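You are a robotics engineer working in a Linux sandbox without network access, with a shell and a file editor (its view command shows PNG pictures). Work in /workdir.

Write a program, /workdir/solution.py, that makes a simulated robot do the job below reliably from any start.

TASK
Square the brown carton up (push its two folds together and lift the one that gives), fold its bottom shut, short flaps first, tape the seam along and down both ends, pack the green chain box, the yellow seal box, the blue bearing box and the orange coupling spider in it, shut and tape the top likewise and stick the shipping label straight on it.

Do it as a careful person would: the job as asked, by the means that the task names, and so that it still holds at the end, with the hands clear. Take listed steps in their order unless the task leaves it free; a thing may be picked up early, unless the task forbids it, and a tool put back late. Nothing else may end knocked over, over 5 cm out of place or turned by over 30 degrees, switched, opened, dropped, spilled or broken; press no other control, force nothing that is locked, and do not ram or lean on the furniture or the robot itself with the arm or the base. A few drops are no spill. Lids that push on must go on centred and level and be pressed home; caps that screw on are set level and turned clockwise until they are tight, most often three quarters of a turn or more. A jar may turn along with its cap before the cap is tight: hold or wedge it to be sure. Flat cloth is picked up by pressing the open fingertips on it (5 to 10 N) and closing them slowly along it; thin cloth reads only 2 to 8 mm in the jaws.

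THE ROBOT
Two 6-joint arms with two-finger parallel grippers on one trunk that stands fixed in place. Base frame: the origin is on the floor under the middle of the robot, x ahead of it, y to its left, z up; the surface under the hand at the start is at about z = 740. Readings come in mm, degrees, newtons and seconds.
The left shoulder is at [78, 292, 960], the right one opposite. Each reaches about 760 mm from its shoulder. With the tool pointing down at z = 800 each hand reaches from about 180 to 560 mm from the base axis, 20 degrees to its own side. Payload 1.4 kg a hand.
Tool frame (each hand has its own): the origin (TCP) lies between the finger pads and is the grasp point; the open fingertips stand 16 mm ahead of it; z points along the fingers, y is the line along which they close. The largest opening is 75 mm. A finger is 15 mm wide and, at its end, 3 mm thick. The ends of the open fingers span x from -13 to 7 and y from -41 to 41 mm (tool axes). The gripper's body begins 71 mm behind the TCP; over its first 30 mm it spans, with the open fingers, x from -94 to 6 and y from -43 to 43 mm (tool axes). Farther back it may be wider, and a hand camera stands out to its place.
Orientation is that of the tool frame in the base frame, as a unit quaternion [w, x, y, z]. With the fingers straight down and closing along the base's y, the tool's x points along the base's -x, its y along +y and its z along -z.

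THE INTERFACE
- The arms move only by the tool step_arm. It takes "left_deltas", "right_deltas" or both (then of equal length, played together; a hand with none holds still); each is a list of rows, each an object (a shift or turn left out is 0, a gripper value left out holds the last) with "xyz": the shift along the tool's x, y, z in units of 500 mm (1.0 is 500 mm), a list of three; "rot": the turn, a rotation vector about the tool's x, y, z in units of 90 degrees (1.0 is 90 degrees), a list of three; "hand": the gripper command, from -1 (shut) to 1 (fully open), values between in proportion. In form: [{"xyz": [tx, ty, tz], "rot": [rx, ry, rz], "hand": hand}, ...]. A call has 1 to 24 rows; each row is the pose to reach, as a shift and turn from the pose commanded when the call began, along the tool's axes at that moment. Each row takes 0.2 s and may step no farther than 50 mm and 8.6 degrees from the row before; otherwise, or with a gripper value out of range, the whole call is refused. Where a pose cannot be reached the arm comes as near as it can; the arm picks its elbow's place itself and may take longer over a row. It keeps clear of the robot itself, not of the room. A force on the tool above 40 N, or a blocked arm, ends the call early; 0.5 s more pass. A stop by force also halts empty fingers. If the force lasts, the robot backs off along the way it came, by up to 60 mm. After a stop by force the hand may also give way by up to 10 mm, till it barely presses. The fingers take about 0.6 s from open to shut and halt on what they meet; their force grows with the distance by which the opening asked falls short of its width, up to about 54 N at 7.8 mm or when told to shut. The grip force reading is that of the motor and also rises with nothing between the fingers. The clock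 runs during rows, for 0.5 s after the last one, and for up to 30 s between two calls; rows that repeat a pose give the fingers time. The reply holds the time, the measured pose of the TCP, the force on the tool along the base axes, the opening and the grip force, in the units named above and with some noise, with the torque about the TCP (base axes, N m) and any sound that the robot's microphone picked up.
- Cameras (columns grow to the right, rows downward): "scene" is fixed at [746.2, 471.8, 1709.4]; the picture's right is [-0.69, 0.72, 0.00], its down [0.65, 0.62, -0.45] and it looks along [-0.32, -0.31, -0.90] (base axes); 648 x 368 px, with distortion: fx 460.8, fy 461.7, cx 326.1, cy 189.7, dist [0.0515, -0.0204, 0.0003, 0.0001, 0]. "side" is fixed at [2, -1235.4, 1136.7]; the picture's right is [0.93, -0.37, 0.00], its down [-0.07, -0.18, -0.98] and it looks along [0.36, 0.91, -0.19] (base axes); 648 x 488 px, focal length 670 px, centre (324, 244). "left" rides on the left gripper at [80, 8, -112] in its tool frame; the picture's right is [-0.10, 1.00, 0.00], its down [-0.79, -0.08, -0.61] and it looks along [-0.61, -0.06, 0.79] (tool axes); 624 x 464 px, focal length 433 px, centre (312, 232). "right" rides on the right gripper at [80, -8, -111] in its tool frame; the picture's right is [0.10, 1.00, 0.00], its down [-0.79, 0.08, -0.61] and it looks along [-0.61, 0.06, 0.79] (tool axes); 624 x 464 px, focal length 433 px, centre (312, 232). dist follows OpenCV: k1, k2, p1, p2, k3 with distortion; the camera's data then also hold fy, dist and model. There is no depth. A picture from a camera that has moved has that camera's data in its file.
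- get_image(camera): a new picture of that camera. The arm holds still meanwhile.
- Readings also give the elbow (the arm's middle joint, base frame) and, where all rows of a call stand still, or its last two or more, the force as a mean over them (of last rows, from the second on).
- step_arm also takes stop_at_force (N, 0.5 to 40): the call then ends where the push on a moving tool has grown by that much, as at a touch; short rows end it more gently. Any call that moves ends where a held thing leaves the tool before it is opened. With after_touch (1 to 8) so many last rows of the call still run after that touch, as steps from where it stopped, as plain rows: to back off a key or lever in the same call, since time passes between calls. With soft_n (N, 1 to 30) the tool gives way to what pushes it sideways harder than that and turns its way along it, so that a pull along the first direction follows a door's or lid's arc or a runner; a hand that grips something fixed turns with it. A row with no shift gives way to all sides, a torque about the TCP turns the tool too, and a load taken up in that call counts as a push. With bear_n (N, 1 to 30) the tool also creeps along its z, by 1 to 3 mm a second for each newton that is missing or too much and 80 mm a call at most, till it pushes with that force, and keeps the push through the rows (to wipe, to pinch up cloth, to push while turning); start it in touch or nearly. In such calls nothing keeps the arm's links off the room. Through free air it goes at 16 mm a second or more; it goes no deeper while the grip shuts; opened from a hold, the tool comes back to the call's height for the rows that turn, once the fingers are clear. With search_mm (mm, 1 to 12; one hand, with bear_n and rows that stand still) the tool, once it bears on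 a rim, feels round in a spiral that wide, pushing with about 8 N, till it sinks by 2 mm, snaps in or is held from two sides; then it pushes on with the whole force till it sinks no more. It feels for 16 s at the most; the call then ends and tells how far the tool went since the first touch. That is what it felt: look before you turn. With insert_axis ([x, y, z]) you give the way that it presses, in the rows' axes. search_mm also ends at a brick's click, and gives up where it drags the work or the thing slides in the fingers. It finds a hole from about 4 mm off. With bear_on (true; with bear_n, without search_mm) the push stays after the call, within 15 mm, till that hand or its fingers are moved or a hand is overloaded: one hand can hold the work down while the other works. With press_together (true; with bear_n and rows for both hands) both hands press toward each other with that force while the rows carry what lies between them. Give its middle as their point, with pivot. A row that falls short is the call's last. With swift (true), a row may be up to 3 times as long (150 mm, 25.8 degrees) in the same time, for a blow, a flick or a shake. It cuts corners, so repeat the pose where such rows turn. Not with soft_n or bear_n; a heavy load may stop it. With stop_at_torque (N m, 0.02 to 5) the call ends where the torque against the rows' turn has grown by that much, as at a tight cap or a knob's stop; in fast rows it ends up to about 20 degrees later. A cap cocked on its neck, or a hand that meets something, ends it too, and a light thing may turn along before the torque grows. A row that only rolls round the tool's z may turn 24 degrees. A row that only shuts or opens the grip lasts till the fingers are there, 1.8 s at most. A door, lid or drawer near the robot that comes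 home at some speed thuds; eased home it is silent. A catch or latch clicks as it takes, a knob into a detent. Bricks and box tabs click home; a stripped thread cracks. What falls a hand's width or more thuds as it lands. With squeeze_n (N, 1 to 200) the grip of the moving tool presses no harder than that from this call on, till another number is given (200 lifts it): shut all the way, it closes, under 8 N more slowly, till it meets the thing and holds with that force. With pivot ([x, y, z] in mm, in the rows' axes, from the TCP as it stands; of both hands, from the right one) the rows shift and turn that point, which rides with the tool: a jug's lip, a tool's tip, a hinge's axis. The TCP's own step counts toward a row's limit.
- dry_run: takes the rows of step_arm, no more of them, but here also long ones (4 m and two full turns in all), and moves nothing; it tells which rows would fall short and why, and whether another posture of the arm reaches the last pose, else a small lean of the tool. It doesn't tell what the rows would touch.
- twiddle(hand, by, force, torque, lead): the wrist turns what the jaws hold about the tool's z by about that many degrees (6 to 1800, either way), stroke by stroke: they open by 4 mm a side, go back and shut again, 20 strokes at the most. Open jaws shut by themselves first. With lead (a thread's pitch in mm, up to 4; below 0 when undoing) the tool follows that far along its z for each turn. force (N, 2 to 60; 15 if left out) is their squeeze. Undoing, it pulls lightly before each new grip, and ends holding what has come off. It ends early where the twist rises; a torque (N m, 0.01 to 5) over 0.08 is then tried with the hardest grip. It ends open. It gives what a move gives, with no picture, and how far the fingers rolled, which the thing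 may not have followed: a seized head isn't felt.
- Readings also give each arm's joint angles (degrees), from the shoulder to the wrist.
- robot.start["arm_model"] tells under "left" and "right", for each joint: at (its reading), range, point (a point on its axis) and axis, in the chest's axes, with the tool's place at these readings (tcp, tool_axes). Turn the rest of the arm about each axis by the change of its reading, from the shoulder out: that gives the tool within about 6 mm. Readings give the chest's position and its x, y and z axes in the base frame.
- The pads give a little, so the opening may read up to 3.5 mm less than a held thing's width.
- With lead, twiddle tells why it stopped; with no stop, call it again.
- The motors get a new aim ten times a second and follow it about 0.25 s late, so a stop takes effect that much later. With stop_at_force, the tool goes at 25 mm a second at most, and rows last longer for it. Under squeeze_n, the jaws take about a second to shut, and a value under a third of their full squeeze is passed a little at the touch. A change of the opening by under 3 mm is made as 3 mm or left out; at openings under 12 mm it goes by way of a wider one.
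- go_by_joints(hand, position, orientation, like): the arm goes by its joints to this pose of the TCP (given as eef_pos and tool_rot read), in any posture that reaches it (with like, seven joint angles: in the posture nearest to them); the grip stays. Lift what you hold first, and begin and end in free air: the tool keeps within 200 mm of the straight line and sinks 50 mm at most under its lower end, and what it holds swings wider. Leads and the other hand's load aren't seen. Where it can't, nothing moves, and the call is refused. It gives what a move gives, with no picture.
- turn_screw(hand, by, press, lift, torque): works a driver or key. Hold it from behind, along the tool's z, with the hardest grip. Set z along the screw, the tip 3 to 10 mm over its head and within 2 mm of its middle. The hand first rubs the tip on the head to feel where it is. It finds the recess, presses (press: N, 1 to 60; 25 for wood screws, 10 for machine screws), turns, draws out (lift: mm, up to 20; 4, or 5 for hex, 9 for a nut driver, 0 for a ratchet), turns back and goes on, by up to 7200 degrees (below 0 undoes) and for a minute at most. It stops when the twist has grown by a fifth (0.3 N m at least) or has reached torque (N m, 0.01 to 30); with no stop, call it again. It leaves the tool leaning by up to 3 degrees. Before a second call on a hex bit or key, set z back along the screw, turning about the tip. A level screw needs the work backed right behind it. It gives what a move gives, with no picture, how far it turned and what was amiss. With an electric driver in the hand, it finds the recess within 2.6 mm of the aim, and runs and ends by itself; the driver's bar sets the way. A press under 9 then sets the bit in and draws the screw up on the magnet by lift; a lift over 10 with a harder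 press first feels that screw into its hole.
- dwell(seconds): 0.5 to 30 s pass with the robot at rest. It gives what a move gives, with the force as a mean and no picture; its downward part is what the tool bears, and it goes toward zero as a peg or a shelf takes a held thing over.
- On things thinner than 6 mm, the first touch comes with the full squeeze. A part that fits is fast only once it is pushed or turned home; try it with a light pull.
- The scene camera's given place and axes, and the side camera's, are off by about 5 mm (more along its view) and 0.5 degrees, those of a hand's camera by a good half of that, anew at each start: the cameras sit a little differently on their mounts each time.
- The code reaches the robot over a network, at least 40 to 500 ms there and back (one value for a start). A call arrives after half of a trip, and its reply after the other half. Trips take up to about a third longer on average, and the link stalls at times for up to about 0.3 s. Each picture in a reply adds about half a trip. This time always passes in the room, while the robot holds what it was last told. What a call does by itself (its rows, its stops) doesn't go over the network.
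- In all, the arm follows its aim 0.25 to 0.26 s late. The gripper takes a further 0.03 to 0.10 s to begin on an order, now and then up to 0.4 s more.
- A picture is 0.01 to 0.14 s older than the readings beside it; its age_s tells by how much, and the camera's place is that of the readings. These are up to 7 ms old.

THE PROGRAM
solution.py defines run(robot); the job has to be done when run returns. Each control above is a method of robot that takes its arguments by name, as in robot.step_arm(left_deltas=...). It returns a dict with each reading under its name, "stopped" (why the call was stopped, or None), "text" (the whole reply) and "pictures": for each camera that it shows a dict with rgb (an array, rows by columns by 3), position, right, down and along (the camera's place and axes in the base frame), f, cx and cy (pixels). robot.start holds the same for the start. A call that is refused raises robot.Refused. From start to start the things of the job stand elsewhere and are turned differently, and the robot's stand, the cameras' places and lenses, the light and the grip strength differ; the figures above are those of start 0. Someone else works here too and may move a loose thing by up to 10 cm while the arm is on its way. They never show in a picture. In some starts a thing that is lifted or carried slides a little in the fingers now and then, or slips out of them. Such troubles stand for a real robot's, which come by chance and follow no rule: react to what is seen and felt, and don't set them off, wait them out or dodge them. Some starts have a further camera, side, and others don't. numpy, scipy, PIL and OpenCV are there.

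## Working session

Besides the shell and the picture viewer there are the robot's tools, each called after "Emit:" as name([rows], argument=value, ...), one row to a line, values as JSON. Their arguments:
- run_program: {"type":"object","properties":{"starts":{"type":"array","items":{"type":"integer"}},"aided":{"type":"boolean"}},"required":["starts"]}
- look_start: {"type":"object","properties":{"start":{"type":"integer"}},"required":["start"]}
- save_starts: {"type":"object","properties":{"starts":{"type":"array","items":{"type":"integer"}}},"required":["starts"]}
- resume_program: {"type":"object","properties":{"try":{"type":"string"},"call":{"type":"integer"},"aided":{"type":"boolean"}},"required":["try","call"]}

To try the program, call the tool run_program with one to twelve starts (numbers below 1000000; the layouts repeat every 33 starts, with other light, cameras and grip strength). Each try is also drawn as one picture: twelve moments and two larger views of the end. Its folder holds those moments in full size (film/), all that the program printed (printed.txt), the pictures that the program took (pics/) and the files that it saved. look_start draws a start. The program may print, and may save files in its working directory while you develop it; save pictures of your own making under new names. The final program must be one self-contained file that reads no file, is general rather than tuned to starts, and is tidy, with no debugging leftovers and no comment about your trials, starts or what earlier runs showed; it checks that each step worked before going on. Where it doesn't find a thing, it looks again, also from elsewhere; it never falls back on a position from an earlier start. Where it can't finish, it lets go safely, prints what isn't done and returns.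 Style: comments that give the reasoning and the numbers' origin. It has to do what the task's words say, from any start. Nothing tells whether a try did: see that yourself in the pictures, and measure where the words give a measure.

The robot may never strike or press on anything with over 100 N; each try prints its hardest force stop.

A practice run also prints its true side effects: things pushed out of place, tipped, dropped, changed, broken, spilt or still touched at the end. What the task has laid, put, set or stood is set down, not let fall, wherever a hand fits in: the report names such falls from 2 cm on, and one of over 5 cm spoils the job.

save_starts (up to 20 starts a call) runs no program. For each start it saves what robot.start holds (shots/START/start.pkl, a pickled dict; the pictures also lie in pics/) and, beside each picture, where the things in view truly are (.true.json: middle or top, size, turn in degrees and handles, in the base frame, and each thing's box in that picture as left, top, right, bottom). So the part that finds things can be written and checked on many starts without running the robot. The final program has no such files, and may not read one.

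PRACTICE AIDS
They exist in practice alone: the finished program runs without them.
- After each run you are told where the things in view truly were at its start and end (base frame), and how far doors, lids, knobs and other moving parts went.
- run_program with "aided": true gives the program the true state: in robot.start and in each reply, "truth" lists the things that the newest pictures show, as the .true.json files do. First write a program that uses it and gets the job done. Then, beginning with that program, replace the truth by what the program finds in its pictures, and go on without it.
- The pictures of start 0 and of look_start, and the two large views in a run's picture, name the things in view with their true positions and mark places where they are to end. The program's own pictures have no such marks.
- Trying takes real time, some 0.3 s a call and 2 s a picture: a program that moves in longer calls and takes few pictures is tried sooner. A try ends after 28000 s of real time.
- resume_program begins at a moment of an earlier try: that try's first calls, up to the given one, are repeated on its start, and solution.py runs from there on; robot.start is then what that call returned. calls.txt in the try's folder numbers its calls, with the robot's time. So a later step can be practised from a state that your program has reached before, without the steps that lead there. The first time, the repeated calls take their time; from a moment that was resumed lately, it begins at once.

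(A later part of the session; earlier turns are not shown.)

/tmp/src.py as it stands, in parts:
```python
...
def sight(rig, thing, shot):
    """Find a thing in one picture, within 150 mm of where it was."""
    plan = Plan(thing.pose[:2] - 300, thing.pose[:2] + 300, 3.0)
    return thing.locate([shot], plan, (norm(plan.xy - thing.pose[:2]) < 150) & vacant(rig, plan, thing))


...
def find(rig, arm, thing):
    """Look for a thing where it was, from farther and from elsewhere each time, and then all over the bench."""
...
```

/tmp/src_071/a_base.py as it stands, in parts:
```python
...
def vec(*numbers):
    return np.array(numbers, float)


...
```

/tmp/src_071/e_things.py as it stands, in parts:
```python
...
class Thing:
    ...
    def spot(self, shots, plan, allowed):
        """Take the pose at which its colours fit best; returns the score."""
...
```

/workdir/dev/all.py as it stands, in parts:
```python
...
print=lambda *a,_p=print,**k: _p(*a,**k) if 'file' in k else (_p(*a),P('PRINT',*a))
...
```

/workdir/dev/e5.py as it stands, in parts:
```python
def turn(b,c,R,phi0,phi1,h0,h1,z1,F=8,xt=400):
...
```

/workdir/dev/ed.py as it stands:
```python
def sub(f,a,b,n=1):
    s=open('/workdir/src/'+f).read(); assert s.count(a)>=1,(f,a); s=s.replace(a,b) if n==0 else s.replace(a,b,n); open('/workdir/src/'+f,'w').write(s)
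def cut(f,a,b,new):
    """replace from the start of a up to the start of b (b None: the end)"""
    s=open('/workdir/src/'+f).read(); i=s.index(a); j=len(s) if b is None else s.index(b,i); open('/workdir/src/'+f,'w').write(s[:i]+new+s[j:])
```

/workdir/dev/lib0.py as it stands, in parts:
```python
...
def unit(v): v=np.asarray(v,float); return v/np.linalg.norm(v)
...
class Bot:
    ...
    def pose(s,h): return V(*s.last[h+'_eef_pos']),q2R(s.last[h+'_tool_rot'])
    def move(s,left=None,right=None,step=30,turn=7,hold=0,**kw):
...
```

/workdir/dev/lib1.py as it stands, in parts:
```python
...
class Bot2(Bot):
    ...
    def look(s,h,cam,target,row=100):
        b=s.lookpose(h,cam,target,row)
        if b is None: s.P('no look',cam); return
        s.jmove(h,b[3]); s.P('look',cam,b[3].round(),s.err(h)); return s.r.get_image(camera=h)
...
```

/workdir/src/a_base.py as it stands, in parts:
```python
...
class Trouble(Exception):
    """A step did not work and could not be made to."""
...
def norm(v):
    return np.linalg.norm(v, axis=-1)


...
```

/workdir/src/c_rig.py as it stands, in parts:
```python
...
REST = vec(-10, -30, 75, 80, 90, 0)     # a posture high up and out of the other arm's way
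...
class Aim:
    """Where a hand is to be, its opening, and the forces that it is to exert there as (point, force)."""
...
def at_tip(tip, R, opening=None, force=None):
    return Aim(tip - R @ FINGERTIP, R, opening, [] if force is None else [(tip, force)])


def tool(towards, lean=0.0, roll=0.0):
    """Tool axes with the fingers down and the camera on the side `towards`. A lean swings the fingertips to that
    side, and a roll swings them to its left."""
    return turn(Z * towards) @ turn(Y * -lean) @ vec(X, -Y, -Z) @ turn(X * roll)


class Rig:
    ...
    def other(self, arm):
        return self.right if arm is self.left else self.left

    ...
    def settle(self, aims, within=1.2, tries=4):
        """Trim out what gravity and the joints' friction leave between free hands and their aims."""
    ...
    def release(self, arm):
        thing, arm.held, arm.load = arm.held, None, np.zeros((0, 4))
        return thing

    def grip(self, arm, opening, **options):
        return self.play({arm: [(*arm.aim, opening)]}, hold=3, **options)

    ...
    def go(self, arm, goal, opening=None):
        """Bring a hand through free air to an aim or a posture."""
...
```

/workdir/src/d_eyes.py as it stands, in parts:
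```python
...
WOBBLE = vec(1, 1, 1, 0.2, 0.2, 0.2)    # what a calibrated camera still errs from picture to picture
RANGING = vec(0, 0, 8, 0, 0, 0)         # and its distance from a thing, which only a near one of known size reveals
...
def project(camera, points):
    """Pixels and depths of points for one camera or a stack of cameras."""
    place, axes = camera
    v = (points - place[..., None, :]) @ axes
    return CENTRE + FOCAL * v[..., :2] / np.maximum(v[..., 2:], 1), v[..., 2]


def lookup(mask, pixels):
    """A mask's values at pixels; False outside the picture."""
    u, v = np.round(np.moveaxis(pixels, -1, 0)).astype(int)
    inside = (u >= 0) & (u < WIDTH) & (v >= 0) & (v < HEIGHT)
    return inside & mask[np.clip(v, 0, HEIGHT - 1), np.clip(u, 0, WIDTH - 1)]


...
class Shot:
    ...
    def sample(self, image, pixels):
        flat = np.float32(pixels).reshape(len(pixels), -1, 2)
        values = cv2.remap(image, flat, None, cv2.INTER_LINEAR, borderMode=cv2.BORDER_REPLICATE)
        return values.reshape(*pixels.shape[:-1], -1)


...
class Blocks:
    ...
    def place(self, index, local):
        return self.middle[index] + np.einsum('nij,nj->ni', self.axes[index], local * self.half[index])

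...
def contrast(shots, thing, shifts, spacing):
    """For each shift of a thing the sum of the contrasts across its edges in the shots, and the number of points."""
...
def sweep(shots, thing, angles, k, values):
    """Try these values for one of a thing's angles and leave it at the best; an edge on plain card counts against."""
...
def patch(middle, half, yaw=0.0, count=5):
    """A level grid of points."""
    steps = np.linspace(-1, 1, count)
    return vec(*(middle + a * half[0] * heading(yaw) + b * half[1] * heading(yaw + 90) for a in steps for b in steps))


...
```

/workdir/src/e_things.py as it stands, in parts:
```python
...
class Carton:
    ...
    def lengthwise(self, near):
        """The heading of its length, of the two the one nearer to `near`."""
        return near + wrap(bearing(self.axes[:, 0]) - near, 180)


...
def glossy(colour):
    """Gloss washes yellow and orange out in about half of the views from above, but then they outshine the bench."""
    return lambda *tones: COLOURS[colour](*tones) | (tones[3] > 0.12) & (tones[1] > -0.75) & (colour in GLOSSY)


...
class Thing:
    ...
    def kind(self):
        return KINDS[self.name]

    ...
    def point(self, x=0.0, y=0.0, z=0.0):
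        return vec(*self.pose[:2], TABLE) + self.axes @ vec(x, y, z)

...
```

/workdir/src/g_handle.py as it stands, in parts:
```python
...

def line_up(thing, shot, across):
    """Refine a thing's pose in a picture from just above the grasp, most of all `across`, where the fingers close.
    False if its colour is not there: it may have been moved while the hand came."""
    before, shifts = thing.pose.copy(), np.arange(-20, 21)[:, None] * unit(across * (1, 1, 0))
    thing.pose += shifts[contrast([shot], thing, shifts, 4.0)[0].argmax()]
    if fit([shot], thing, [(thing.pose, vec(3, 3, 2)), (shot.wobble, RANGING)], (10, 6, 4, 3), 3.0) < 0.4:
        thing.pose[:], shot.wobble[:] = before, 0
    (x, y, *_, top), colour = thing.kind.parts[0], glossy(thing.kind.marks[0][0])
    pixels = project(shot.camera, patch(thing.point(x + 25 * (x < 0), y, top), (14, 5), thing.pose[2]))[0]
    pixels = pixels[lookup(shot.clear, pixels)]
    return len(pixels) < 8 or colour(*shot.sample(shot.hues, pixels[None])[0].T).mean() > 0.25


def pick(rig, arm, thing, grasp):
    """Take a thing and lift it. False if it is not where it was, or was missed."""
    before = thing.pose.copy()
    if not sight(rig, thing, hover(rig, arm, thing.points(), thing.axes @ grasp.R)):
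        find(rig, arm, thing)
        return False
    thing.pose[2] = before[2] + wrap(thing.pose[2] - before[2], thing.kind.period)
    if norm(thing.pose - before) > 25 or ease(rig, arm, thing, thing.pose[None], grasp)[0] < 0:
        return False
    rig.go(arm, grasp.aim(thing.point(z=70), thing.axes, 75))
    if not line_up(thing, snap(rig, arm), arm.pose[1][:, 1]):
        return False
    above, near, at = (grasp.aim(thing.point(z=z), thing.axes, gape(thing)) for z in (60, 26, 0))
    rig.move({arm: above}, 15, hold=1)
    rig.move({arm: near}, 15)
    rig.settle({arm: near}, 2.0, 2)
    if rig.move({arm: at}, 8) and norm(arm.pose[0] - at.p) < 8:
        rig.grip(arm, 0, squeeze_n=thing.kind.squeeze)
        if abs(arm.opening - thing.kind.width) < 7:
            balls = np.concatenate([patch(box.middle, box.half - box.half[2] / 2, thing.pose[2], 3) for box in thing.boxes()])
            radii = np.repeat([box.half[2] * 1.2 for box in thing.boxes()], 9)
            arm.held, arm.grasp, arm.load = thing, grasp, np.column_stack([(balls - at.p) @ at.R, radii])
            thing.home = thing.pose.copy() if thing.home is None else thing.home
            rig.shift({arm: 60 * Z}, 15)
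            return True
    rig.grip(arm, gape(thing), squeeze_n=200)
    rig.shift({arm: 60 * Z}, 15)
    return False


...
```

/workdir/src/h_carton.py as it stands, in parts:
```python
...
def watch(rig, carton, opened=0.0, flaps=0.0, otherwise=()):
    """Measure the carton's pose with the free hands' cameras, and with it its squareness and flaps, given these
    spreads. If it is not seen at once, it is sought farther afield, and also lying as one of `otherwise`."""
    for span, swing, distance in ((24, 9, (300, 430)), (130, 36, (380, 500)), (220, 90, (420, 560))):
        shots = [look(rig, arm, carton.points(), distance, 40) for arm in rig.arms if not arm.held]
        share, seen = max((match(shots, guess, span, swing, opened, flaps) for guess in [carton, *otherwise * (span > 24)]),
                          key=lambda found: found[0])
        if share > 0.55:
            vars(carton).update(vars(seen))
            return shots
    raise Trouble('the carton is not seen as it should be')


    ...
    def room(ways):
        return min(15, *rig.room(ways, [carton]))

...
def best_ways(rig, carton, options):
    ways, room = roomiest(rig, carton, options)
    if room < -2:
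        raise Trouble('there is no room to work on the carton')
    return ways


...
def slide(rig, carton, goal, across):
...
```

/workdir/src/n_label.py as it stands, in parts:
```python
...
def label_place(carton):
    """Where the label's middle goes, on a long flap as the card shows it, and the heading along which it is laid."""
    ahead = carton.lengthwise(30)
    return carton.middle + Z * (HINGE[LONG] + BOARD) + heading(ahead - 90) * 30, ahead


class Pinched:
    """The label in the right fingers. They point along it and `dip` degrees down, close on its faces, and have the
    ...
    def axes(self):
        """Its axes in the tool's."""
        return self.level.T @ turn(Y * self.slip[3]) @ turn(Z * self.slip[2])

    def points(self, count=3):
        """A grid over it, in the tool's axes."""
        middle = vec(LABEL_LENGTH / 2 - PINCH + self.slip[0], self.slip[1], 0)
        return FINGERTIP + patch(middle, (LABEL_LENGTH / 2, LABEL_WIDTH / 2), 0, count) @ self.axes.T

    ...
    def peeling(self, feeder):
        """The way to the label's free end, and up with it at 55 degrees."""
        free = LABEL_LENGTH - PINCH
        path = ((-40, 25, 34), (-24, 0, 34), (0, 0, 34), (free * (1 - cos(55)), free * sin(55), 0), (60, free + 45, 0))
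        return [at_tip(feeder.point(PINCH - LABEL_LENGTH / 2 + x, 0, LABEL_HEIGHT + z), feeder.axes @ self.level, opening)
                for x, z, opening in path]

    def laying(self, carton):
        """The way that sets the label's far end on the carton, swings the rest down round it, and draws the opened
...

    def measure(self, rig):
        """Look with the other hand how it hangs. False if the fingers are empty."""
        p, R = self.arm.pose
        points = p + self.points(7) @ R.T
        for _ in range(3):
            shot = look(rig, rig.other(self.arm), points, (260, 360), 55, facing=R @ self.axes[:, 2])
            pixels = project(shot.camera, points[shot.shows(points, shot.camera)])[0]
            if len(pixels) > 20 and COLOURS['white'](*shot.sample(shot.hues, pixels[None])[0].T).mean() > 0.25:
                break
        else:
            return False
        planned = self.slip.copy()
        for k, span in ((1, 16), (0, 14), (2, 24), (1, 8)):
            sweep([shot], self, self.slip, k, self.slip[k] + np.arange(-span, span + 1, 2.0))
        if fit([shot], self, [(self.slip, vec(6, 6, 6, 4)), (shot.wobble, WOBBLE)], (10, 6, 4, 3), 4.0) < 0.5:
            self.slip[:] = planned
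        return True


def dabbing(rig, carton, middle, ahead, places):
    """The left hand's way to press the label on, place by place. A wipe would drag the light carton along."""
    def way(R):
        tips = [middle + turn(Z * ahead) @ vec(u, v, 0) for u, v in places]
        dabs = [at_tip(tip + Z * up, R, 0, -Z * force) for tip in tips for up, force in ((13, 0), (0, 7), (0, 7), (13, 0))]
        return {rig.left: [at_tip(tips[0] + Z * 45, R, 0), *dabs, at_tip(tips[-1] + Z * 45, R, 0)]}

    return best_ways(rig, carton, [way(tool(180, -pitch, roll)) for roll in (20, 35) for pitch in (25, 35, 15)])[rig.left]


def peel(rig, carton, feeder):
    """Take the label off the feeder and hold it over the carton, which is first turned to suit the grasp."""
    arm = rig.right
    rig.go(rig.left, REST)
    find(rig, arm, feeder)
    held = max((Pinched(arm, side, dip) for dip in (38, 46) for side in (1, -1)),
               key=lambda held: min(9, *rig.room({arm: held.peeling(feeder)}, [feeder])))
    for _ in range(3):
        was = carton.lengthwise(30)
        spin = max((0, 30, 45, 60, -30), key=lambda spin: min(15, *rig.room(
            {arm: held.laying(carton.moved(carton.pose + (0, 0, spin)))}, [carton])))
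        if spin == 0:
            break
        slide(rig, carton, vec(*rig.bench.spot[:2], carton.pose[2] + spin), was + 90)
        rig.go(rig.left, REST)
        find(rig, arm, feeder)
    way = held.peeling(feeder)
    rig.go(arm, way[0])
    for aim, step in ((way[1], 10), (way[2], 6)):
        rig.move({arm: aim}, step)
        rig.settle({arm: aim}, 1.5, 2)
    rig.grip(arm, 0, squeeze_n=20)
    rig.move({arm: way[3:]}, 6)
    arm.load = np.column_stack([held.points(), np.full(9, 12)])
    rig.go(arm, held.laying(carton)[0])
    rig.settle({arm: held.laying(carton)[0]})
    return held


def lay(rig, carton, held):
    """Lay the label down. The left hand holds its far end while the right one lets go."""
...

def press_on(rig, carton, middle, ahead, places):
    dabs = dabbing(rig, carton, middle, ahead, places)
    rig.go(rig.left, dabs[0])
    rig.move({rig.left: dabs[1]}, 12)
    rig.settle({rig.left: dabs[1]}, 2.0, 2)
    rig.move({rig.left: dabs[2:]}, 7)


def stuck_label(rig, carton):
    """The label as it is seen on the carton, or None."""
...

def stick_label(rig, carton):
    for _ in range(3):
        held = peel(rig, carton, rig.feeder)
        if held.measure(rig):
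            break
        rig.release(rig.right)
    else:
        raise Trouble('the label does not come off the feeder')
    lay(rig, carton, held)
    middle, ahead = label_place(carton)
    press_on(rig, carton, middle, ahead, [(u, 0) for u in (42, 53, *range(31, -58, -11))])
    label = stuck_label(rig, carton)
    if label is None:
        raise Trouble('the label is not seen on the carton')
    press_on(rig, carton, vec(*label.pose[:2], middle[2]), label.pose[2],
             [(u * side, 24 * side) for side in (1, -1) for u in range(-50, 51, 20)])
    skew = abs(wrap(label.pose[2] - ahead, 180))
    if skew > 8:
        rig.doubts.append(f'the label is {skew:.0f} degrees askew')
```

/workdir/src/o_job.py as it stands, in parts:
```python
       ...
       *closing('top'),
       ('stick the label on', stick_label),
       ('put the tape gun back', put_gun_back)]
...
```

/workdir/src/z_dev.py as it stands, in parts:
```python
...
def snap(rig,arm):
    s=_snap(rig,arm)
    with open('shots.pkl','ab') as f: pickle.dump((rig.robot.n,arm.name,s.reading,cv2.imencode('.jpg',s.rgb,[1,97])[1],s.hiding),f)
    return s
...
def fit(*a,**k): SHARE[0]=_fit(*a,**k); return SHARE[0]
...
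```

```bash
cd /workdir && for d in 071_start0 071_start1 071_start10 071_start12 071_start18; do echo == $d; sed -n '/^## 16/,/^## 17/p' runs/$d/log.txt | cut -c1-170 | head -22; done
```

```text
== 071_start0
## 16 stick the label on
   sight 658 label  True 0.87 [ 544.1 -443.3   -6.9] ([554, -435, 815], -97.0)
   watch 669 0.69 [429.6  22.  197.8] op[88.1] [90 90 90 90 90 90 90 90] | bbf=90 btf=90 fbf=90 ftf=90 lbf=90 ltf=90 lw=88 rbf=90 rtf=90
   sight 672 label  True 0.77 [ 541.8 -444.5   -7.2] ([554, -435, 815], -97.0)
   watch 685 0.68 [430.   17.2 223.5] op[88.1] [90 90 90 90 90 90 90 90] | bbf=90 btf=90 fbf=90 ftf=90 lbf=90 ltf=90 lw=88 rbf=90 rtf=90
   sight 688 label  True 0.82 [ 544.8 -441.9   -7.1] ([554, -435, 815], -97.0)
   pinched 698 True 0.83 [ 1.6 -0.  -0.2 48.3] ([479, 20, 924], -45.0)
   stuck_label 718 1.00 [453.8  -1.8  43.8] (array([450.6,  -4.6, 846.1]), 43.456877857823656) ([462, 3, 845], -45.0)
MARK k17 729 t=1634 real=1689
## 17 put the tape gun back
== 071_start1
## 16 stick the label on
   sight 674 label  True 0.75 [ 390.8 -415.5   -5.3] ([388, -412, 815], -95.0)
   watch 686 0.73 [428.5  22.1 196.5] op[87.1] [90 90 90 90 90 90 90 90] | bbf=90 btf=90 fbf=90 ftf=90 lbf=90 ltf=90 lw=87 rbf=90 rtf=92
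   sight 689 label  True 0.78 [ 389.6 -415.1   -4.8] ([388, -412, 815], -95.0)
   watch 701 0.74 [428.5  18.9 221.5] op[87.1] [90 90 90 90 90 90 90 90] | bbf=90 btf=90 fbf=90 ftf=90 lbf=90 ltf=90 lw=87 rbf=90 rtf=92
   sight 704 label  True 0.88 [ 393.  -414.7   -5.1] ([388, -412, 815], -95.0)
   pinched 715 True 0.82 [-6.   1.1  0.4 55.4] ([472, 18, 932], -49.0)
   stuck_label 738 1.00 [455.3   0.2  40.5] (array([448.4,  -3.5, 846.1]), 41.54149671221866) ([454, 0, 845], -49.0)
MARK k17 750 t=1565 real=1732
## 17 put the tape gun back
== 071_start10
## 16 stick the label on
   sight 627 label  True 0.83 [ 453.7 -450.3  -19. ] ([453, -448, 815], -109.0)
   watch 639 0.64 [428.7  20.4 195.4] op[88.7] [90 90 90 90 90 90 90 90] | bbf=90 btf=90 fbf=90 ftf=90 lbf=90 ltf=90 lw=88 rbf=90 rtf=90
   sight 642 label  True 0.77 [ 455.2 -449.5  -19.5] ([453, -448, 815], -109.0)
   watch 654 0.63 [430.   17.5 221.3] op[88.7] [90 90 90 90 90 90 90 90] | bbf=90 btf=90 fbf=90 ftf=90 lbf=90 ltf=90 lw=88 rbf=90 rtf=90
   sight 657 label  True 0.85 [ 451.6 -451.8  -19.2] ([453, -448, 815], -109.0)
   pinched 668 True 0.75 [ 1.4 -0.6 -1.6 47.1] ([472, 15, 927], -50.0)
   stuck_label 688 1.00 [451.4  -0.1  41.2] (array([449.8,  -5. , 846.1]), 41.318702053884635) ([453, 0, 845], -49.0)
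MARK k17 699 t=1466 real=1577
## 17 put the tape gun back
== 071_start12
## 16 stick the label on
   sight 742 label  True 0.87 [ 433.2 -388.9   -7. ] ([420, -396, 815], -97.0)
   pinched 761 False 0.87 [ 0.  0.  0. 57.] ([454, -30, 933], -112.0)
   sight 764 label  True 0.77 [ 485.8 -403.1 -186.9] ([348, -356, 942], -135.0)
   watch 779 0.70 [423.8  38.2 199.5] op[87.2] [90 90 90 90 90 90 90 90] | bbf=90 btf=90 fbf=90 ftf=90 lbf=90 ltf=90 lw=87 rbf=90 rtf=90
   sight 782 label  True 0.64 [ 486.  -401.6 -186.7] ([388, -354, 949], -152.0)
   watch 794 0.72 [428.9  15.5 227.7] op[87.2] [90 90 90 90 90 90 90 90] | bbf=90 btf=90 fbf=90 ftf=90 lbf=90 ltf=90 lw=87 rbf=90 rtf=90
   sight 797 label  True 0.79 [ 429.3 -393.7 -366.8] ([530, -99, 740], -173.0)
   pinched 813 False 0.79 [ 0.  0.  0. 57.] ([530, -99, 740], -173.0)
   sight 816 label  True 0.76 [ 432.6 -392.3 -366.9] ([530, -99, 740], -173.0)
   pinched 833 False 0.76 [ 0.  0.  0. 57.] ([530, -99, 740], -173.0)
PRINT Trying again: the label does not come off the feeder.
   watch 842 0.70 [430.9  17.2 227.6] op[87.1] [90 90 90 90 34 82 60 80] | bbf=90 btf=90 fbf=90 ftf=90 lbf=90 ltf=90 lw=87 rbf=90 rtf=90
   sight 845 label  False 0.12 [ 432.6 -392.3 -366.9] ([530, -99, 740], -173.0)
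   sight 847 label  False 0.12 [ 432.6 -392.3 -366.9] ([530, -99, 740], -173.0)
   sight 849 label  True 0.55 [ 457.3 -376.4 -455.5] ([530, -99, 740], -173.0)
 ! 851 main/attempt/stick_label/peel/go  {'right hand out of reach, approached as f': 'row 3 (row 3: joint 4 at its end (1 is at the shoulder); short by 11.0 mm and 6.0 d
 ! 853 main/attempt/stick_label/peel/go  {'right hand out of reach, approached as f': 'row 3 (row 3: joint 4 at its end (1 is at the shoulder); short by 10.0 mm and 6.0 d
 ! 855 main/attempt/stick_label/peel/go  {'right hand out of reach, approached as f': 'row 3 (row 3: joint 4 at its end (1 is at the shoulder); short by 10.0 mm and 6.0 d
PRINT Trying again: the right arm was stopped on its way.
 ! 858 main/attempt/withdraw/shift  {'right hand out of reach, approached as f': 'row 1 (row 1: joint 4 at its end (1 is at the shoulder); short by 9.0 mm and 0.0 deg
   watch 865 0.67 [428.5  18.8 227.8] op[87.2] [ 90  90  90  90  83  78  89 108] | bbf=90 btf=90 fbf=90 ftf=90 lbf=90 ltf=90 lw=87 rbf=90 rtf=90
== 071_start18
## 16 stick the label on
   sight 756 label  True 0.88 [ 476.6 -417.4  -16.1] ([481, -411, 815], -106.0)
   pinched 772 True 0.69 [-5.3  2.8 -2.9 49.3] ([465, -19, 926], -113.0)
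 ! 781 main/attempt/stick_label/lay/go stopped in row 2 (left hand): the force on the tool passed its limit a {'stopped in row 2 (left hand)': 'the force on the tool pass
PRINT Trying again: no free way for the right arm.
 ! 785 main/attempt/withdraw/shift  {'right hand out of reach, approached as f': 'row 8 (row 8: the arm would meet the other arm; short by 12.0 mm and 0.0 degrees)'}
   watch 797 0.77 [403.5  14.6 152.7] op[88.] [ 90  90  90  90 114  69  89  99] | bbf=90 btf=90 fbf=90 ftf=90 lbf=90 ltf=90 lw=88 rbf=90 rtf=90
   sight 800 label  False 0.29 [ 476.6 -417.4  -16.1] ([400, -14, 846], -116.0)
   sight 802 label  False 0.33 [ 476.6 -417.4  -16.1] ([400, -14, 846], -116.0)
   sight 804 label  True 0.63 [ 506.1 -399.5 -106.2] ([400, -14, 846], -116.0)
   watch 818 0.69 [442.3  18.5 207.4] op[88.] [ 90  90  90  90 114  69  89  99] | bbf=90 btf=90 fbf=90 ftf=90 lbf=90 ltf=90 lw=88 rbf=90 rtf=90
   sight 821 label  True 0.64 [ 514.5 -402.1 -106.7] ([465, -1, 846], -61.0)
PRINT Trying again: the right hand cannot reach [ 541. -310.  850.].
   watch 830 0.80 [442.   19.3 207.4] op[87.8] [ 90  90  90  90  95  99 109  91] | bbf=90 btf=90 fbf=90 ftf=90 lbf=90 ltf=90 lw=88 rbf=90 rtf=90
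   sight 833 label  True 0.73 [ 530.1 -428.5 -196.2] ([465, -1, 846], -61.0)
[rig.k][1]); rig.k+=1; mark(rig,f'k{rig.k}')
                                 ~~~~~~~^^^^^^^^^^^^^^^^^^^
  File "solution.py", line 2455, in attempt
    return step(rig, rig.carton)
  File "solution.py", line 2369, in stick_label
    held = peel(rig, carton, rig.feeder)
  File "solution.py", line 2316, in peel
```

```bash
cd /workdir && grep "stick_label" runs/071_start0/trace.txt | sed -n '22,60p' | cut -c1-200; grep "peel" runs/071_start12/trace.txt | sed -n '1,14p' | cut -c1-200
```

```text
681 1481 main/attempt/stick_label/peel/slide/move L[357  95 892] F[ 0  0 -1] g0 R[511 -52 897] F[-2  0 -1] g0  
682 1483 main/attempt/stick_label/peel/slide/watch/look/go L[ 307   66 1059] F[-1  0  0] g75 R[512 -52 897] F[-1  0 -1] g0  
684 1488 main/attempt/stick_label/peel/slide/watch/look/go L[ 307   66 1059] F[ 0 -1  0] g75 R[ 388 -176 1004] F[ 3 -2  0] g75  
686 1492 main/attempt/stick_label/peel/go L[ 247  331 1236] F[ 0  0 -2] g75 R[ 388 -177 1004] F[ 3 -1 -1] g75  
687 1495 main/attempt/stick_label/peel/find/look/go L[ 247  331 1237] F[ 0 -1 -1] g75 R[ 489 -463 1011] F[0 0 0] g75  
689 1498 main/attempt/stick_label/peel/go L[ 247  332 1237] F[-1  0 -2] g75 R[ 452 -432  870] F[ 1 -2 -1] g34  
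690 1499 main/attempt/stick_label/peel/move L[ 247  332 1237] F[ 0  0 -2] g75 R[ 468 -434  846] F[-2  1  1] g34  
691 1500 main/attempt/stick_label/peel/settle/move L[ 247  332 1237] F[ 1 -1 -2] g75 R[ 469 -435  845] F[0 0 0] g34  
692 1502 main/attempt/stick_label/peel/move L[ 247  332 1237] F[ 0  0 -2] g75 R[ 494 -437  847] F[-2  0  2] g34  
693 1505 main/attempt/stick_label/peel/grip L[ 247  332 1237] F[ 0 -2 -2] g75 R[ 500 -439  857] F[-2 -1  5] g0  
694 1511 main/attempt/stick_label/peel/move L[ 247  332 1237] F[-1 -1  0] g75 R[ 550 -443  971] F[0 0 0] g0  
695 1512 main/attempt/stick_label/peel/move L[ 247  332 1237] F[ 1 -1 -1] g75 R[ 554 -445  988] F[ 0  0 -1] g0  
696 1516 main/attempt/stick_label/peel/go L[ 247  332 1237] F[ 1  0 -2] g75 R[442  -6 993] F[1 1 0] g0  
697 1521 main/attempt/stick_label/pm/measure/look/go L[ 450   81 1055] F[-3  2 -2] g75 R[442  -6 993] F[1 1 0] g0  
699 1523 main/attempt/stick_label/lay/move L[ 450   81 1055] F[-2  2 -2] g75 R[442  -8 992] F[2 2 0] g0  
700 1527 main/attempt/stick_label/lay/move L[ 450   81 1055] F[-2  1 -2] g75 R[419 -29 904] F[ 0 -2  2] g0  
701 1532 main/attempt/stick_label/lay/go L[482  31 911] F[0 0 1] g0 R[419 -29 904] F[-1  1  0] g0  
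702 1533 main/attempt/stick_label/lay/move L[481  32 880] F[1 0 1] g0 R[419 -29 904] F[0 0 2] g0  
703 1535 main/attempt/stick_label/lay/move L[474  36 862] F[-2  3 13] g0 R[419 -29 905] F[0 0 1] g0  
704 1537 main/attempt/stick_label/lay/grip L[474  36 862] F[-4  2 12] g0 R[419 -29 904] F[0 1 2] g12  
705 1541 main/attempt/stick_label/lay/move L[474  35 862] F[-3  3 12] g0 R[384 -64 923] F[ 1  2 -1] g12  
706 1544 main/attempt/stick_label/lay/go L[474  35 862] F[-4  3 14] g0 R[ 258 -325 1247] F[ 0  0 -1] g12  
707 1547 main/attempt/stick_label/lay/move L[482  30 909] F[ 2 -2 -2] g0 R[ 258 -325 1247] F[ 0  0 -2] g12  
708 1548 main/attempt/stick_label/press_on/go L[483  31 910] F[-1  0 -1] g0 R[ 258 -325 1247] F[ 1  0 -1] g12  
709 1549 main/attempt/stick_label/press_on/move L[483  33 880] F[0 0 1] g0 R[ 258 -325 1247] F[ 0  1 -1] g12  
710 1555 main/attempt/stick_label/press_on/move L[491  40 876] F[0 0 0] g0 R[ 258 -325 1247] F[-1  0 -1] g12  
711 1560 main/attempt/stick_label/press_on/move L[460  22 863] F[-2  3 10] g0 R[ 258 -325 1247] F[ 0  0 -1] g12  
712 1566 main/attempt/stick_label/press_on/move L[444   7 862] F[-3  3 17] g0 R[ 258 -325 1247] F[1 0 0] g12  
713 1572 main/attempt/stick_label/press_on/move L[430  -9 865] F[0 1 6] g0 R[ 258 -325 1247] F[ 0  1 -1] g12  
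714 1577 main/attempt/stick_label/press_on/move L[416 -27 872] F[ 2 -2 -1] g0 R[ 258 -326 1247] F[ 0  0 -2] g12  
715 1583 main/attempt/stick_label/press_on/move L[412 -37 883] F[ 3 -2  0] g0 R[ 258 -325 1247] F[ 1  1 -1] g12  
716 1584 main/attempt/stick_label/press_on/move L[412 -37 909] F[ 0  0 -1] g0 R[ 258 -325 1247] F[-1 -1 -1] g12  
717 1587 main/attempt/stick_label/stuck_label/look/go L[ 396   48 1032] F[ 0  0 -1] g75 R[ 258 -325 1247] F[ 0  0 -1] g12  
719 1591 main/attempt/stick_label/press_on/go L[403 -14 911] F[1 0 1] g0 R[ 258 -326 1247] F[-1  1 -2] g12  
720 1592 main/attempt/stick_label/press_on/move L[402 -14 880] F[0 1 2] g0 R[ 258 -326 1247] F[ 0 -1 -2] g12  
721 1598 main/attempt/stick_label/press_on/move L[415   4 871] F[0 0 0] g0 R[ 258 -326 1247] F[ 0  1 -1] g12  
722 1603 main/attempt/stick_label/press_on/move L[440  34 862] F[-2  3 15] g0 R[ 258 -326 1247] F[ 0  0 -2] g12  
723 1609 main/attempt/stick_label/press_on/move L[471  61 868] F[-1 -1  1] g0 R[ 258 -326 1247] F[-1  1  0] g12  
724 1614 main/attempt/stick_label/press_on/move L[503  28 864] F[0 1 7] g0 R[ 258 -326 1247] F[ 0  0 -2] g12  
740 1473 main/attempt/stick_label/peel/go L[ 255  334 1244] F[0 0 0] g75 R[ 546 -181  908] F[0 0 2] g75  
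741 1475 main/attempt/stick_label/peel/find/look/go L[ 255  334 1244] F[-1  0  0] g75 R[ 392 -443  999] F[ 0 -2  1] g75  
743 1482 main/attempt/stick_label/peel/go L[ 255  334 1244] F[-1  0  0] g75 R[ 398 -401  920] F[ 2 -1  0] g34  
744 1485 main/attempt/stick_label/peel/go L[ 255  334 1244] F[0 0 0] g75 R[ 333 -376  837] F[ 1 -1  0] g34  
745 1486 main/attempt/stick_label/peel/move L[ 255  334 1244] F[0 0 1] g75 R[ 347 -379  811] F[-1  1  1] g34  
746 1487 main/attempt/stick_label/peel/settle/move L[ 255  334 1244] F[-1  1 -1] g75 R[ 352 -382  813] F[-1  0  0] g34  
747 1488 main/attempt/stick_label/peel/settle/move L[ 255  334 1244] F[ 0  1 -1] g75 R[ 352 -380  814] F[0 0 0] g34  
748 1489 main/attempt/stick_label/peel/move L[ 255  334 1244] F[-1  1  0] g75 R[ 376 -383  814] F[-2  0  1] g34  
749 1490 main/attempt/stick_label/peel/settle/move L[ 255  334 1244] F[-1  0  0] g75 R[ 374 -383  811] F[0 1 1] g34  
750 1493 main/attempt/stick_label/peel/grip L[ 255  334 1244] F[-1  0 -1] g75 R[ 376 -385  814] F[-16   6  16] g7  
751 1499 main/attempt/stick_label/peel/move L[ 255  334 1244] F[ 0  0 -1] g75 R[ 432 -392  938] F[-1  1 -1] g0  
752 1500 main/attempt/stick_label/peel/move L[ 255  334 1244] F[0 0 0] g75 R[ 435 -393  954] F[ 1  0 -2] g0  
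753 1504 main/attempt/stick_label/peel/go L[ 255  334 1244] F[-1  1 -1] g75 R[433 -22 979] F[-2 -3 -1] g0  
754 1505 main/attempt/stick_label/peel/settle/move L[ 255  334 1244] F[0 2 0] g75 R[434 -25 979] F[1 2 1] g0  
```

```bash
cd /workdir && cat > /tmp/e.py <<'E'
import sys; sys.path.insert(0,'dev')
from ed import *
cut('n_label.py',"    def measure(self, rig):","def dabbing",'''    def measure(self, rig):
        """Look with the other hand how it hangs."""
        p, R = self.arm.pose
        planned, shots = self.slip.copy(), []
        for lowest in (55, 30):
            shots.append(look(rig, rig.other(self.arm), p + self.points(7) @ R.T, (260, 360), lowest,
                              facing=R @ self.axes[:, 2], unlike=shots))
            for k, span in ((1, 16), (0, 14), (2, 24), (1, 8)):
                sweep(shots[-1:], self, self.slip, k, self.slip[k] + np.arange(-span, span + 1, 2.0))
            if fit(shots[-1:], self, [(self.slip, vec(6, 6, 6, 4)), (shots[-1].wobble, WOBBLE)], (10, 6, 4, 3), 4.0) > 0.5:
                return
            self.slip[:] = planned


''')
cut('n_label.py',"def dabbing","def press_on",'''def dabbing(rig, carton, middle, ahead, places):
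    """The left hand's way to press the label on, place by place. A wipe would drag the light carton along."""
    def ways(R):
        tips = [middle + turn(Z * ahead) @ vec(u, v, 0) for u, v in places]
        dabs = [at_tip(tip + Z * up, R, 0, -Z * force) for tip in tips for up, force in ((13, 0), (0, 7), (0, 7), (13, 0))]
        return {rig.left: [at_tip(tips[0] + Z * 45, R, 0), *dabs, at_tip(tips[-1] + Z * 45, R, 0)],
                rig.right: [Aim(*rig.right.pose, 12)]}

    return best_ways(rig, carton, [ways(tool(180, -pitch, roll)) for roll in (20, 35) for pitch in (25, 35, 15, 0)])[rig.left]


def turn_for_label(rig, carton):
    """Turn the carton's length to about 40 degrees: so both hands reach the label's ends and miss each other."""
    for _ in range(4):
        was = carton.lengthwise(40)
        if abs(40 - was) < 8:
            return
        slide(rig, carton, vec(*rig.bench.spot[:2], carton.pose[2] + np.clip(40 - was, -30, 30)), was + 90)
    raise Trouble('the shut carton does not turn')


def peel(rig, carton, feeder):
    """Take the label off the feeder. A last look from just in front of it takes the arm's errors out."""
    arm = rig.right
    rig.go(rig.left, REST)
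    for _ in range(3):
        find(rig, arm, feeder)
        before = feeder.pose.copy()
        held = max((Pinched(arm, side, dip) for dip in (38, 46) for side in (1, -1)), key=lambda held: min(
            9, *rig.room({arm: held.peeling(feeder)[1:]}, [feeder]), *rig.room({arm: held.laying(carton)}, [carton])))
        rig.go(arm, held.peeling(feeder)[0])
        shot = snap(rig, arm)
        sight(rig, feeder, shot)
        if norm(feeder.pose - before) < 25 and has_its_colour(feeder, shot):
            break
    else:
        raise Trouble('no label is seen on the feeder')
    way = held.peeling(feeder)
    for aim, step in ((way[1], 8), (way[2], 6)):
        rig.move({arm: aim}, step)
        rig.settle({arm: aim}, 1.5, 2)
    rig.grip(arm, 0, squeeze_n=20)
    rig.move({arm: way[3:]}, 6)
    arm.grasp, arm.load = held, np.column_stack([held.points(), np.full(9, 12)])


def lay(rig, carton, held):
    """Lay the label down. The left hand holds its far end while the right one lets go."""
    left, right = rig.arms
    rig.go(right, held.laying(carton)[0])
    rig.settle({right: held.laying(carton)[0]})
    held.measure(rig)
    way = held.laying(carton)
    rig.move({right: way[0]}, 10)
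    rig.settle({right: way[0]})
    rig.move({right: way[1:6]}, 6, hold=1)
    rig.release(right)
    try:
        dabs = dabbing(rig, carton, *label_place(carton), [(40, 0)])
        rig.go(left, dabs[0])
        rig.move({left: dabs[1]}, 12)
        rig.settle({left: dabs[1]}, 2.0, 2)
        rig.move({left: dabs[2]}, 6, hold=2)
    finally:
        rig.grip(right, 12, squeeze_n=200)
        rig.move({right: way[6:]}, 5, hold=1)
    rig.go(right, REST)
    rig.move({left: dabs[4:]}, 10)


''')
sub('n_label.py',"path = ((-40, 25, 34), (-24, 0, 34)","path = ((-40, 25, 75), (-24, 0, 34)")
cut('n_label.py',"def stick_label","    middle, ahead = label_place(carton)\n    press_on",'''def stick_label(rig, carton):
    arm = rig.right
    if not (isinstance(arm.grasp, Pinched) and (len(arm.load) or stuck_label(rig, carton))):
        peel(rig, carton, rig.feeder)
    if len(arm.load):
        lay(rig, carton, arm.grasp)
''')
cut('g_handle.py',"def line_up","def pick",'''def has_its_colour(thing, shot):
    """False if the shot shows another colour at the thing's place: it may have been moved while the hand came."""
    (x, y, *_, top), colour = thing.kind.parts[0], glossy(thing.kind.marks[0][0])
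    pixels = project(shot.camera, patch(thing.point(x + 25 * (x < 0), y, top), (14, 5), thing.pose[2]))[0]
    pixels = pixels[lookup(shot.clear, pixels)]
    return len(pixels) < 8 or colour(*shot.sample(shot.hues, pixels[None])[0].T).mean() > 0.25


def line_up(thing, shot, across):
    """Refine a thing's pose in a picture from just above the grasp, most of all `across`, where the fingers close.
    False if it is not there."""
    before, shifts = thing.pose.copy(), np.arange(-20, 21)[:, None] * unit(across * (1, 1, 0))
    thing.pose += shifts[contrast([shot], thing, shifts, 4.0)[0].argmax()]
    if fit([shot], thing, [(thing.pose, vec(3, 3, 2)), (shot.wobble, RANGING)], (10, 6, 4, 3), 3.0) < 0.4:
        thing.pose[:], shot.wobble[:] = before, 0
    return has_its_colour(thing, shot)


''')
sub('h_carton.py',"for arm in rig.arms if not arm.held]","for arm in rig.arms if not len(arm.load)]")
sub('o_job.py',"       ('stick the label on', stick_label),","       ('turn the carton for the label', turn_for_label),\n       ('stick the label on', stick_label),")
E
python3 /tmp/e.py; cat src/k_flaps.py | sed -n 1,40p; grep -n "touch_bench" src/*.py; grep -n "slide\|touch_bench" runs/071_start20/trace.txt | head -40 | cut -c1-210
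```

```text
def turning(rig, carton, place, spin, along, side, lean, shift):
    """The left hand's way to take the standing carton by a flap that runs along a heading, and slide and spin it."""
    start, (_, hinge, _) = carton.middle, carton.flap(heading(along + side))

    def aim(share, up, opening):
        tip = hinge - start + Z * (FLAP - 26 + up) + heading(along) * shift
        middle, turned = vec(*(start + (place - start) * share)[:2], start[2]), turn(Z * spin * share)
        return at_tip(middle + turned @ tip, turned @ tool(along, -lean), opening)

    return {rig.left: [aim(0, 60, 36), aim(0, 0, 36)] + [aim(share, 0, 0) for share in np.linspace(0, 1, 8)]
            + [aim(1, 0, 36), aim(1, 60, 36)]}


def turn_to(rig, carton, seam):
    """Bring the standing carton to the work spot, with its length along the heading `seam`."""
    place = rig.bench.spot
    for _ in range(4):
        was = carton.lengthwise(seam)
        spin = seam - was
        if abs(spin) < 7 and norm((place - carton.middle)[:2]) < 15:
            return
        ways = best_ways(rig, carton, [
            turning(rig, carton, place, spin, along, side, lean, shift) for along in was + vec(0, 180, 90, 270)
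            for shift in (20, -20, -50) for lean in (35, 45, 25) for side in (90, -90)
            if carton.flaps[carton.flap(heading(along + side))[0]] < 15])
        bring(rig, part(ways, 0))
        rig.settle(part(ways, 0), 2.5, 2)
        rig.move(part(ways, 1), 12)
        rig.grip(rig.left, 0, squeeze_n=18)
        rig.move(part(ways, 2, -2), 16, hold=1)
        rig.settle(part(ways, -3), 2.5, 1)
        rig.grip(rig.left, 36, squeeze_n=200)
        rig.move(part(ways, -1), 15)
        carton.pose = vec(*place[:2], carton.pose[2] + spin)
        watch(rig, carton, opened=3, flaps=upper_flaps(carton, 3, 0))
    raise Trouble('the carton could not be turned')


src/h_carton.py:75:def touch_bench(rig):
src/h_carton.py:110:        touch_bench(rig)
src/i_square.py:28:    touch_bench(rig)
80:110 238 main/attempt/slide_flat/watch/look/go L[243  46 950] F[ 0 -1  1] g75 R[ 241 -338 1231] F[ 0  0 -2] g75  
81:112 242 main/attempt/slide_flat/watch/look/go L[243  46 950] F[ 2 -1  1] g75 R[ 325 -194  951] F[ 0 -1  1] g75  
82:114 245 main/attempt/slide_flat/slide/bring/go L[243  46 950] F[ 1 -1  1] g75 R[ 395 -221  808] F[0 1 0] g0  
83:115 247 main/attempt/slide_flat/slide/bring/go L[404 185 810] F[-2  1  2] g0 R[ 395 -221  808] F[0 0 1] g0  
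84:116 248 main/attempt/slide_flat/slide/move L[405 184 773] F[0 0 0] g0 R[ 394 -220  769] F[0 0 0] g0  
85:117 250 main/attempt/slide_flat/slide/settle/move L[404 183 772] F[-1  0  1] g0 R[ 394 -220  768] F[1 1 0] g0  
86:118 251 main/attempt/slide_flat/slide/settle/move L[404 183 772] F[2 0 0] g0 R[ 394 -220  768] F[0 0 0] g0  
87:119 252 main/attempt/slide_flat/slide/touch_bench/shift L[405 182 770] F[1 0 2] g0 R[ 394 -220  765] F[0 0 2] g0  
88:120 253 main/attempt/slide_flat/slide/touch_bench/shift L[404 182 768] F[-1  0  1] g0 R[ 394 -219  762] F[-1  0  1] g0  
89:121 254 main/attempt/slide_flat/slide/touch_bench/shift L[404 182 766] F[-1  0  1] g0 R[ 394 -219  760] F[-1  0  0] g0  
90:122 255 main/attempt/slide_flat/slide/touch_bench/shift L[404 182 763] F[-1 -1  1] g0 R[ 394 -219  758] F[ 2 -1  1] g0  
91:123 256 main/attempt/slide_flat/slide/touch_bench/shift L[404 183 761] F[1 0 1] g0 R[ 393 -219  755] F[-2  0  1] g0  
92:124 257 main/attempt/slide_flat/slide/touch_bench/shift L[405 182 759] F[0 0 1] g0 R[ 394 -219  752] F[-1 -1  1] g0  
93:125 258 main/attempt/slide_flat/slide/touch_bench/shift L[405 183 756] F[0 0 0] g0 R[ 394 -219  752] F[-3 -2  7] g0  
94:126 260 main/attempt/slide_flat/slide/touch_bench/shift L[404 182 755] F[-1  0  4] g0 R[ 394 -219  752] F[-2 -3  7] g0  
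95:127 261 main/attempt/slide_flat/slide/touch_bench/shift L[404 182 754] F[0 2 7] g0 R[ 394 -219  752] F[-3 -3  6] g0  
96:128 262 main/attempt/slide_flat/slide/move L[404 180 756] F[2 0 0] g0 R[ 394 -218  752] F[-2 -4  5] g0  
97:129 264 main/attempt/slide_flat/slide/move L[405 160 759] F[-1  0  1] g0 R[ 394 -215  752] F[ -8 -16  21] g0  
98:130 265 main/attempt/slide_flat/slide/move L[409 169 759] F[-1  1  0] g0 R[ 393 -214  753] F[-2 -1  6] g0 stopped in row 3 (right hand): the force on the tool passed its limit at 46 N (the readings are from 
99:131 266 main/attempt/slide_flat/slide/move L[415 197 758] F[ 2  0 -1] g0 R[ 394 -212  754] F[ 0 -2  8] g0 stopped in row 5 (right hand): the force on the tool passed its limit at 44 N (the readings are from 
100:132 268 main/attempt/slide_flat/slide/watch/look/go/shift L[414 198 807] F[ 0  0 -1] g0 R[ 394 -212  754] F[-1 -2 10] g0  
101:133 269 main/attempt/slide_flat/slide/watch/look/go/anchor L[414 198 806] F[ 0 -1  0] g0 R[ 394 -212  754] F[-1 -2  9] g0  
102:134 272 main/attempt/slide_flat/slide/watch/look/go L[259 104 963] F[2 0 1] g75 R[ 394 -212  754] F[-1 -3 10] g0  
103:136 274 main/attempt/slide_flat/slide/watch/look/go/shift L[259 104 963] F[ 1 -1  0] g75 R[ 393 -212  801] F[ 0  1 -1] g0  
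104:137 274 main/attempt/slide_flat/slide/watch/look/go/anchor L[259 104 963] F[1 0 1] g75 R[ 393 -212  801] F[ 0  0 -1] g0  
105:138 277 main/attempt/slide_flat/slide/watch/look/go L[259 104 963] F[ 1 -1 -1] g75 R[303 -98 946] F[1 1 0] g74  
106:140 279 main/attempt/slide_flat/slide/watch/look/go L[223  79 974] F[-1  1  0] g75 R[303 -98 946] F[1 0 0] g74  
107:142 281 main/attempt/slide_flat/slide/watch/look/go L[223  79 974] F[-1  2  0] g75 R[ 256 -117 1003] F[ 0  1 -1] g74  
108:144 286 main/attempt/slide_flat/slide/bring/go L[223  79 974] F[ 0  1 -1] g75 R[ 392 -220  808] F[0 0 1] g0  
109:145 288 main/attempt/slide_flat/slide/bring/go L[407 185 813] F[-2  1  1] g0 R[ 392 -219  808] F[0 0 0] g0  
110:146 290 main/attempt/slide_flat/slide/move L[406 184 775] F[0 1 1] g0 R[ 391 -220  769] F[-2 -1  1] g0  
111:147 291 main/attempt/slide_flat/slide/settle/move L[406 184 771] F[-2  0  0] g0 R[ 392 -218  768] F[-1  0  0] g0  
112:148 292 main/attempt/slide_flat/slide/settle/move L[406 183 771] F[ 2  1 -1] g0 R[ 392 -218  768] F[-2  1  0] g0  
113:149 293 main/attempt/slide_flat/slide/settle/move L[407 184 772] F[ 0  0 -1] g0 R[ 392 -218  768] F[-1  0  0] g0  
114:150 294 main/attempt/slide_flat/slide/touch_bench/shift L[407 184 770] F[-2  0  1] g0 R[ 393 -219  765] F[0 0 1] g0  
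115:151 295 main/attempt/slide_flat/slide/touch_bench/shift L[407 184 768] F[-1  0  1] g0 R[ 392 -218  762] F[-1 -1  2] g0  
116:152 296 main/attempt/slide_flat/slide/touch_bench/shift L[408 183 766] F[-2  0  1] g0 R[ 393 -219  761] F[-1  0  2] g0  
117:153 298 main/attempt/slide_flat/slide/touch_bench/shift L[408 183 764] F[-2  0  0] g0 R[ 393 -219  758] F[-2  0  1] g0  
118:154 299 main/attempt/slide_flat/slide/touch_bench/shift L[408 183 761] F[-2  0  0] g0 R[ 392 -219  756] F[-1  0  1] g0  
119:155 300 main/attempt/slide_flat/slide/touch_bench/shift L[408 183 758] F[-1  0  1] g0 R[ 392 -218  753] F[0 0 1] g0  
```

```bash
cd /workdir && python3 - <<'E'
import glob,re
for f in sorted(glob.glob('runs/0[4-7]*/trace.txt')):
    L=[l for l in open(f) if 'slide_flat/slide/' in l and 'watch' not in l and 'bring' not in l]; out=[]; cur=None
    for a,b in zip(L,L[1:]+['']):
        v=[list(map(int,x.split())) for x in re.findall(r'[LRF]\[([-\d ]+)\]',a)[:4]]
        if 'touch_bench' in a and 'touch_bench' not in b: cur=v; out.append('|'); k=0
        elif cur and 'touch' not in a and k<3:
            out.append('%d/%d:%d/%d'%(v[0][2]-cur[0][2],v[1][2],v[2][2]-cur[2][2],v[3][2])+('!' if 'stopped' in a else '')); k+=1
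    if out: print(f[5:-10],*out)
E
```

```text
071_start0 | 1/3:2/2 1/0:2/0 1/2:6/-1
071_start1 | 1/2:1/4 2/0:1/3 1/2:1/1
071_start10 | 0/3:1/2 2/1:1/2 0/1:1/2
071_start12 | 1/3:1/1 3/6:3/4 3/4:2/4 | 0/3:0/1 1/0:2/4 -5/5:-4/0 | 2/-1:1/2 2/6:-1/-1 -3/1:-6/-1 | 2/-1:0/3 4/3:1/3 0/2:-3/1
071_start18 | 1/5:1/1 1/2:1/2 1/1:3/0
071_start20 | 2/0:0/5 5/1:0/21 5/0:1/6! | 1/-2:0/0 1/0:2/3 1/0:3/2
071_start24 | 1/2:2/2 2/0:5/1 2/0:4/2 | 1/4:1/0 2/1:5/3 -4/10:8/6
```

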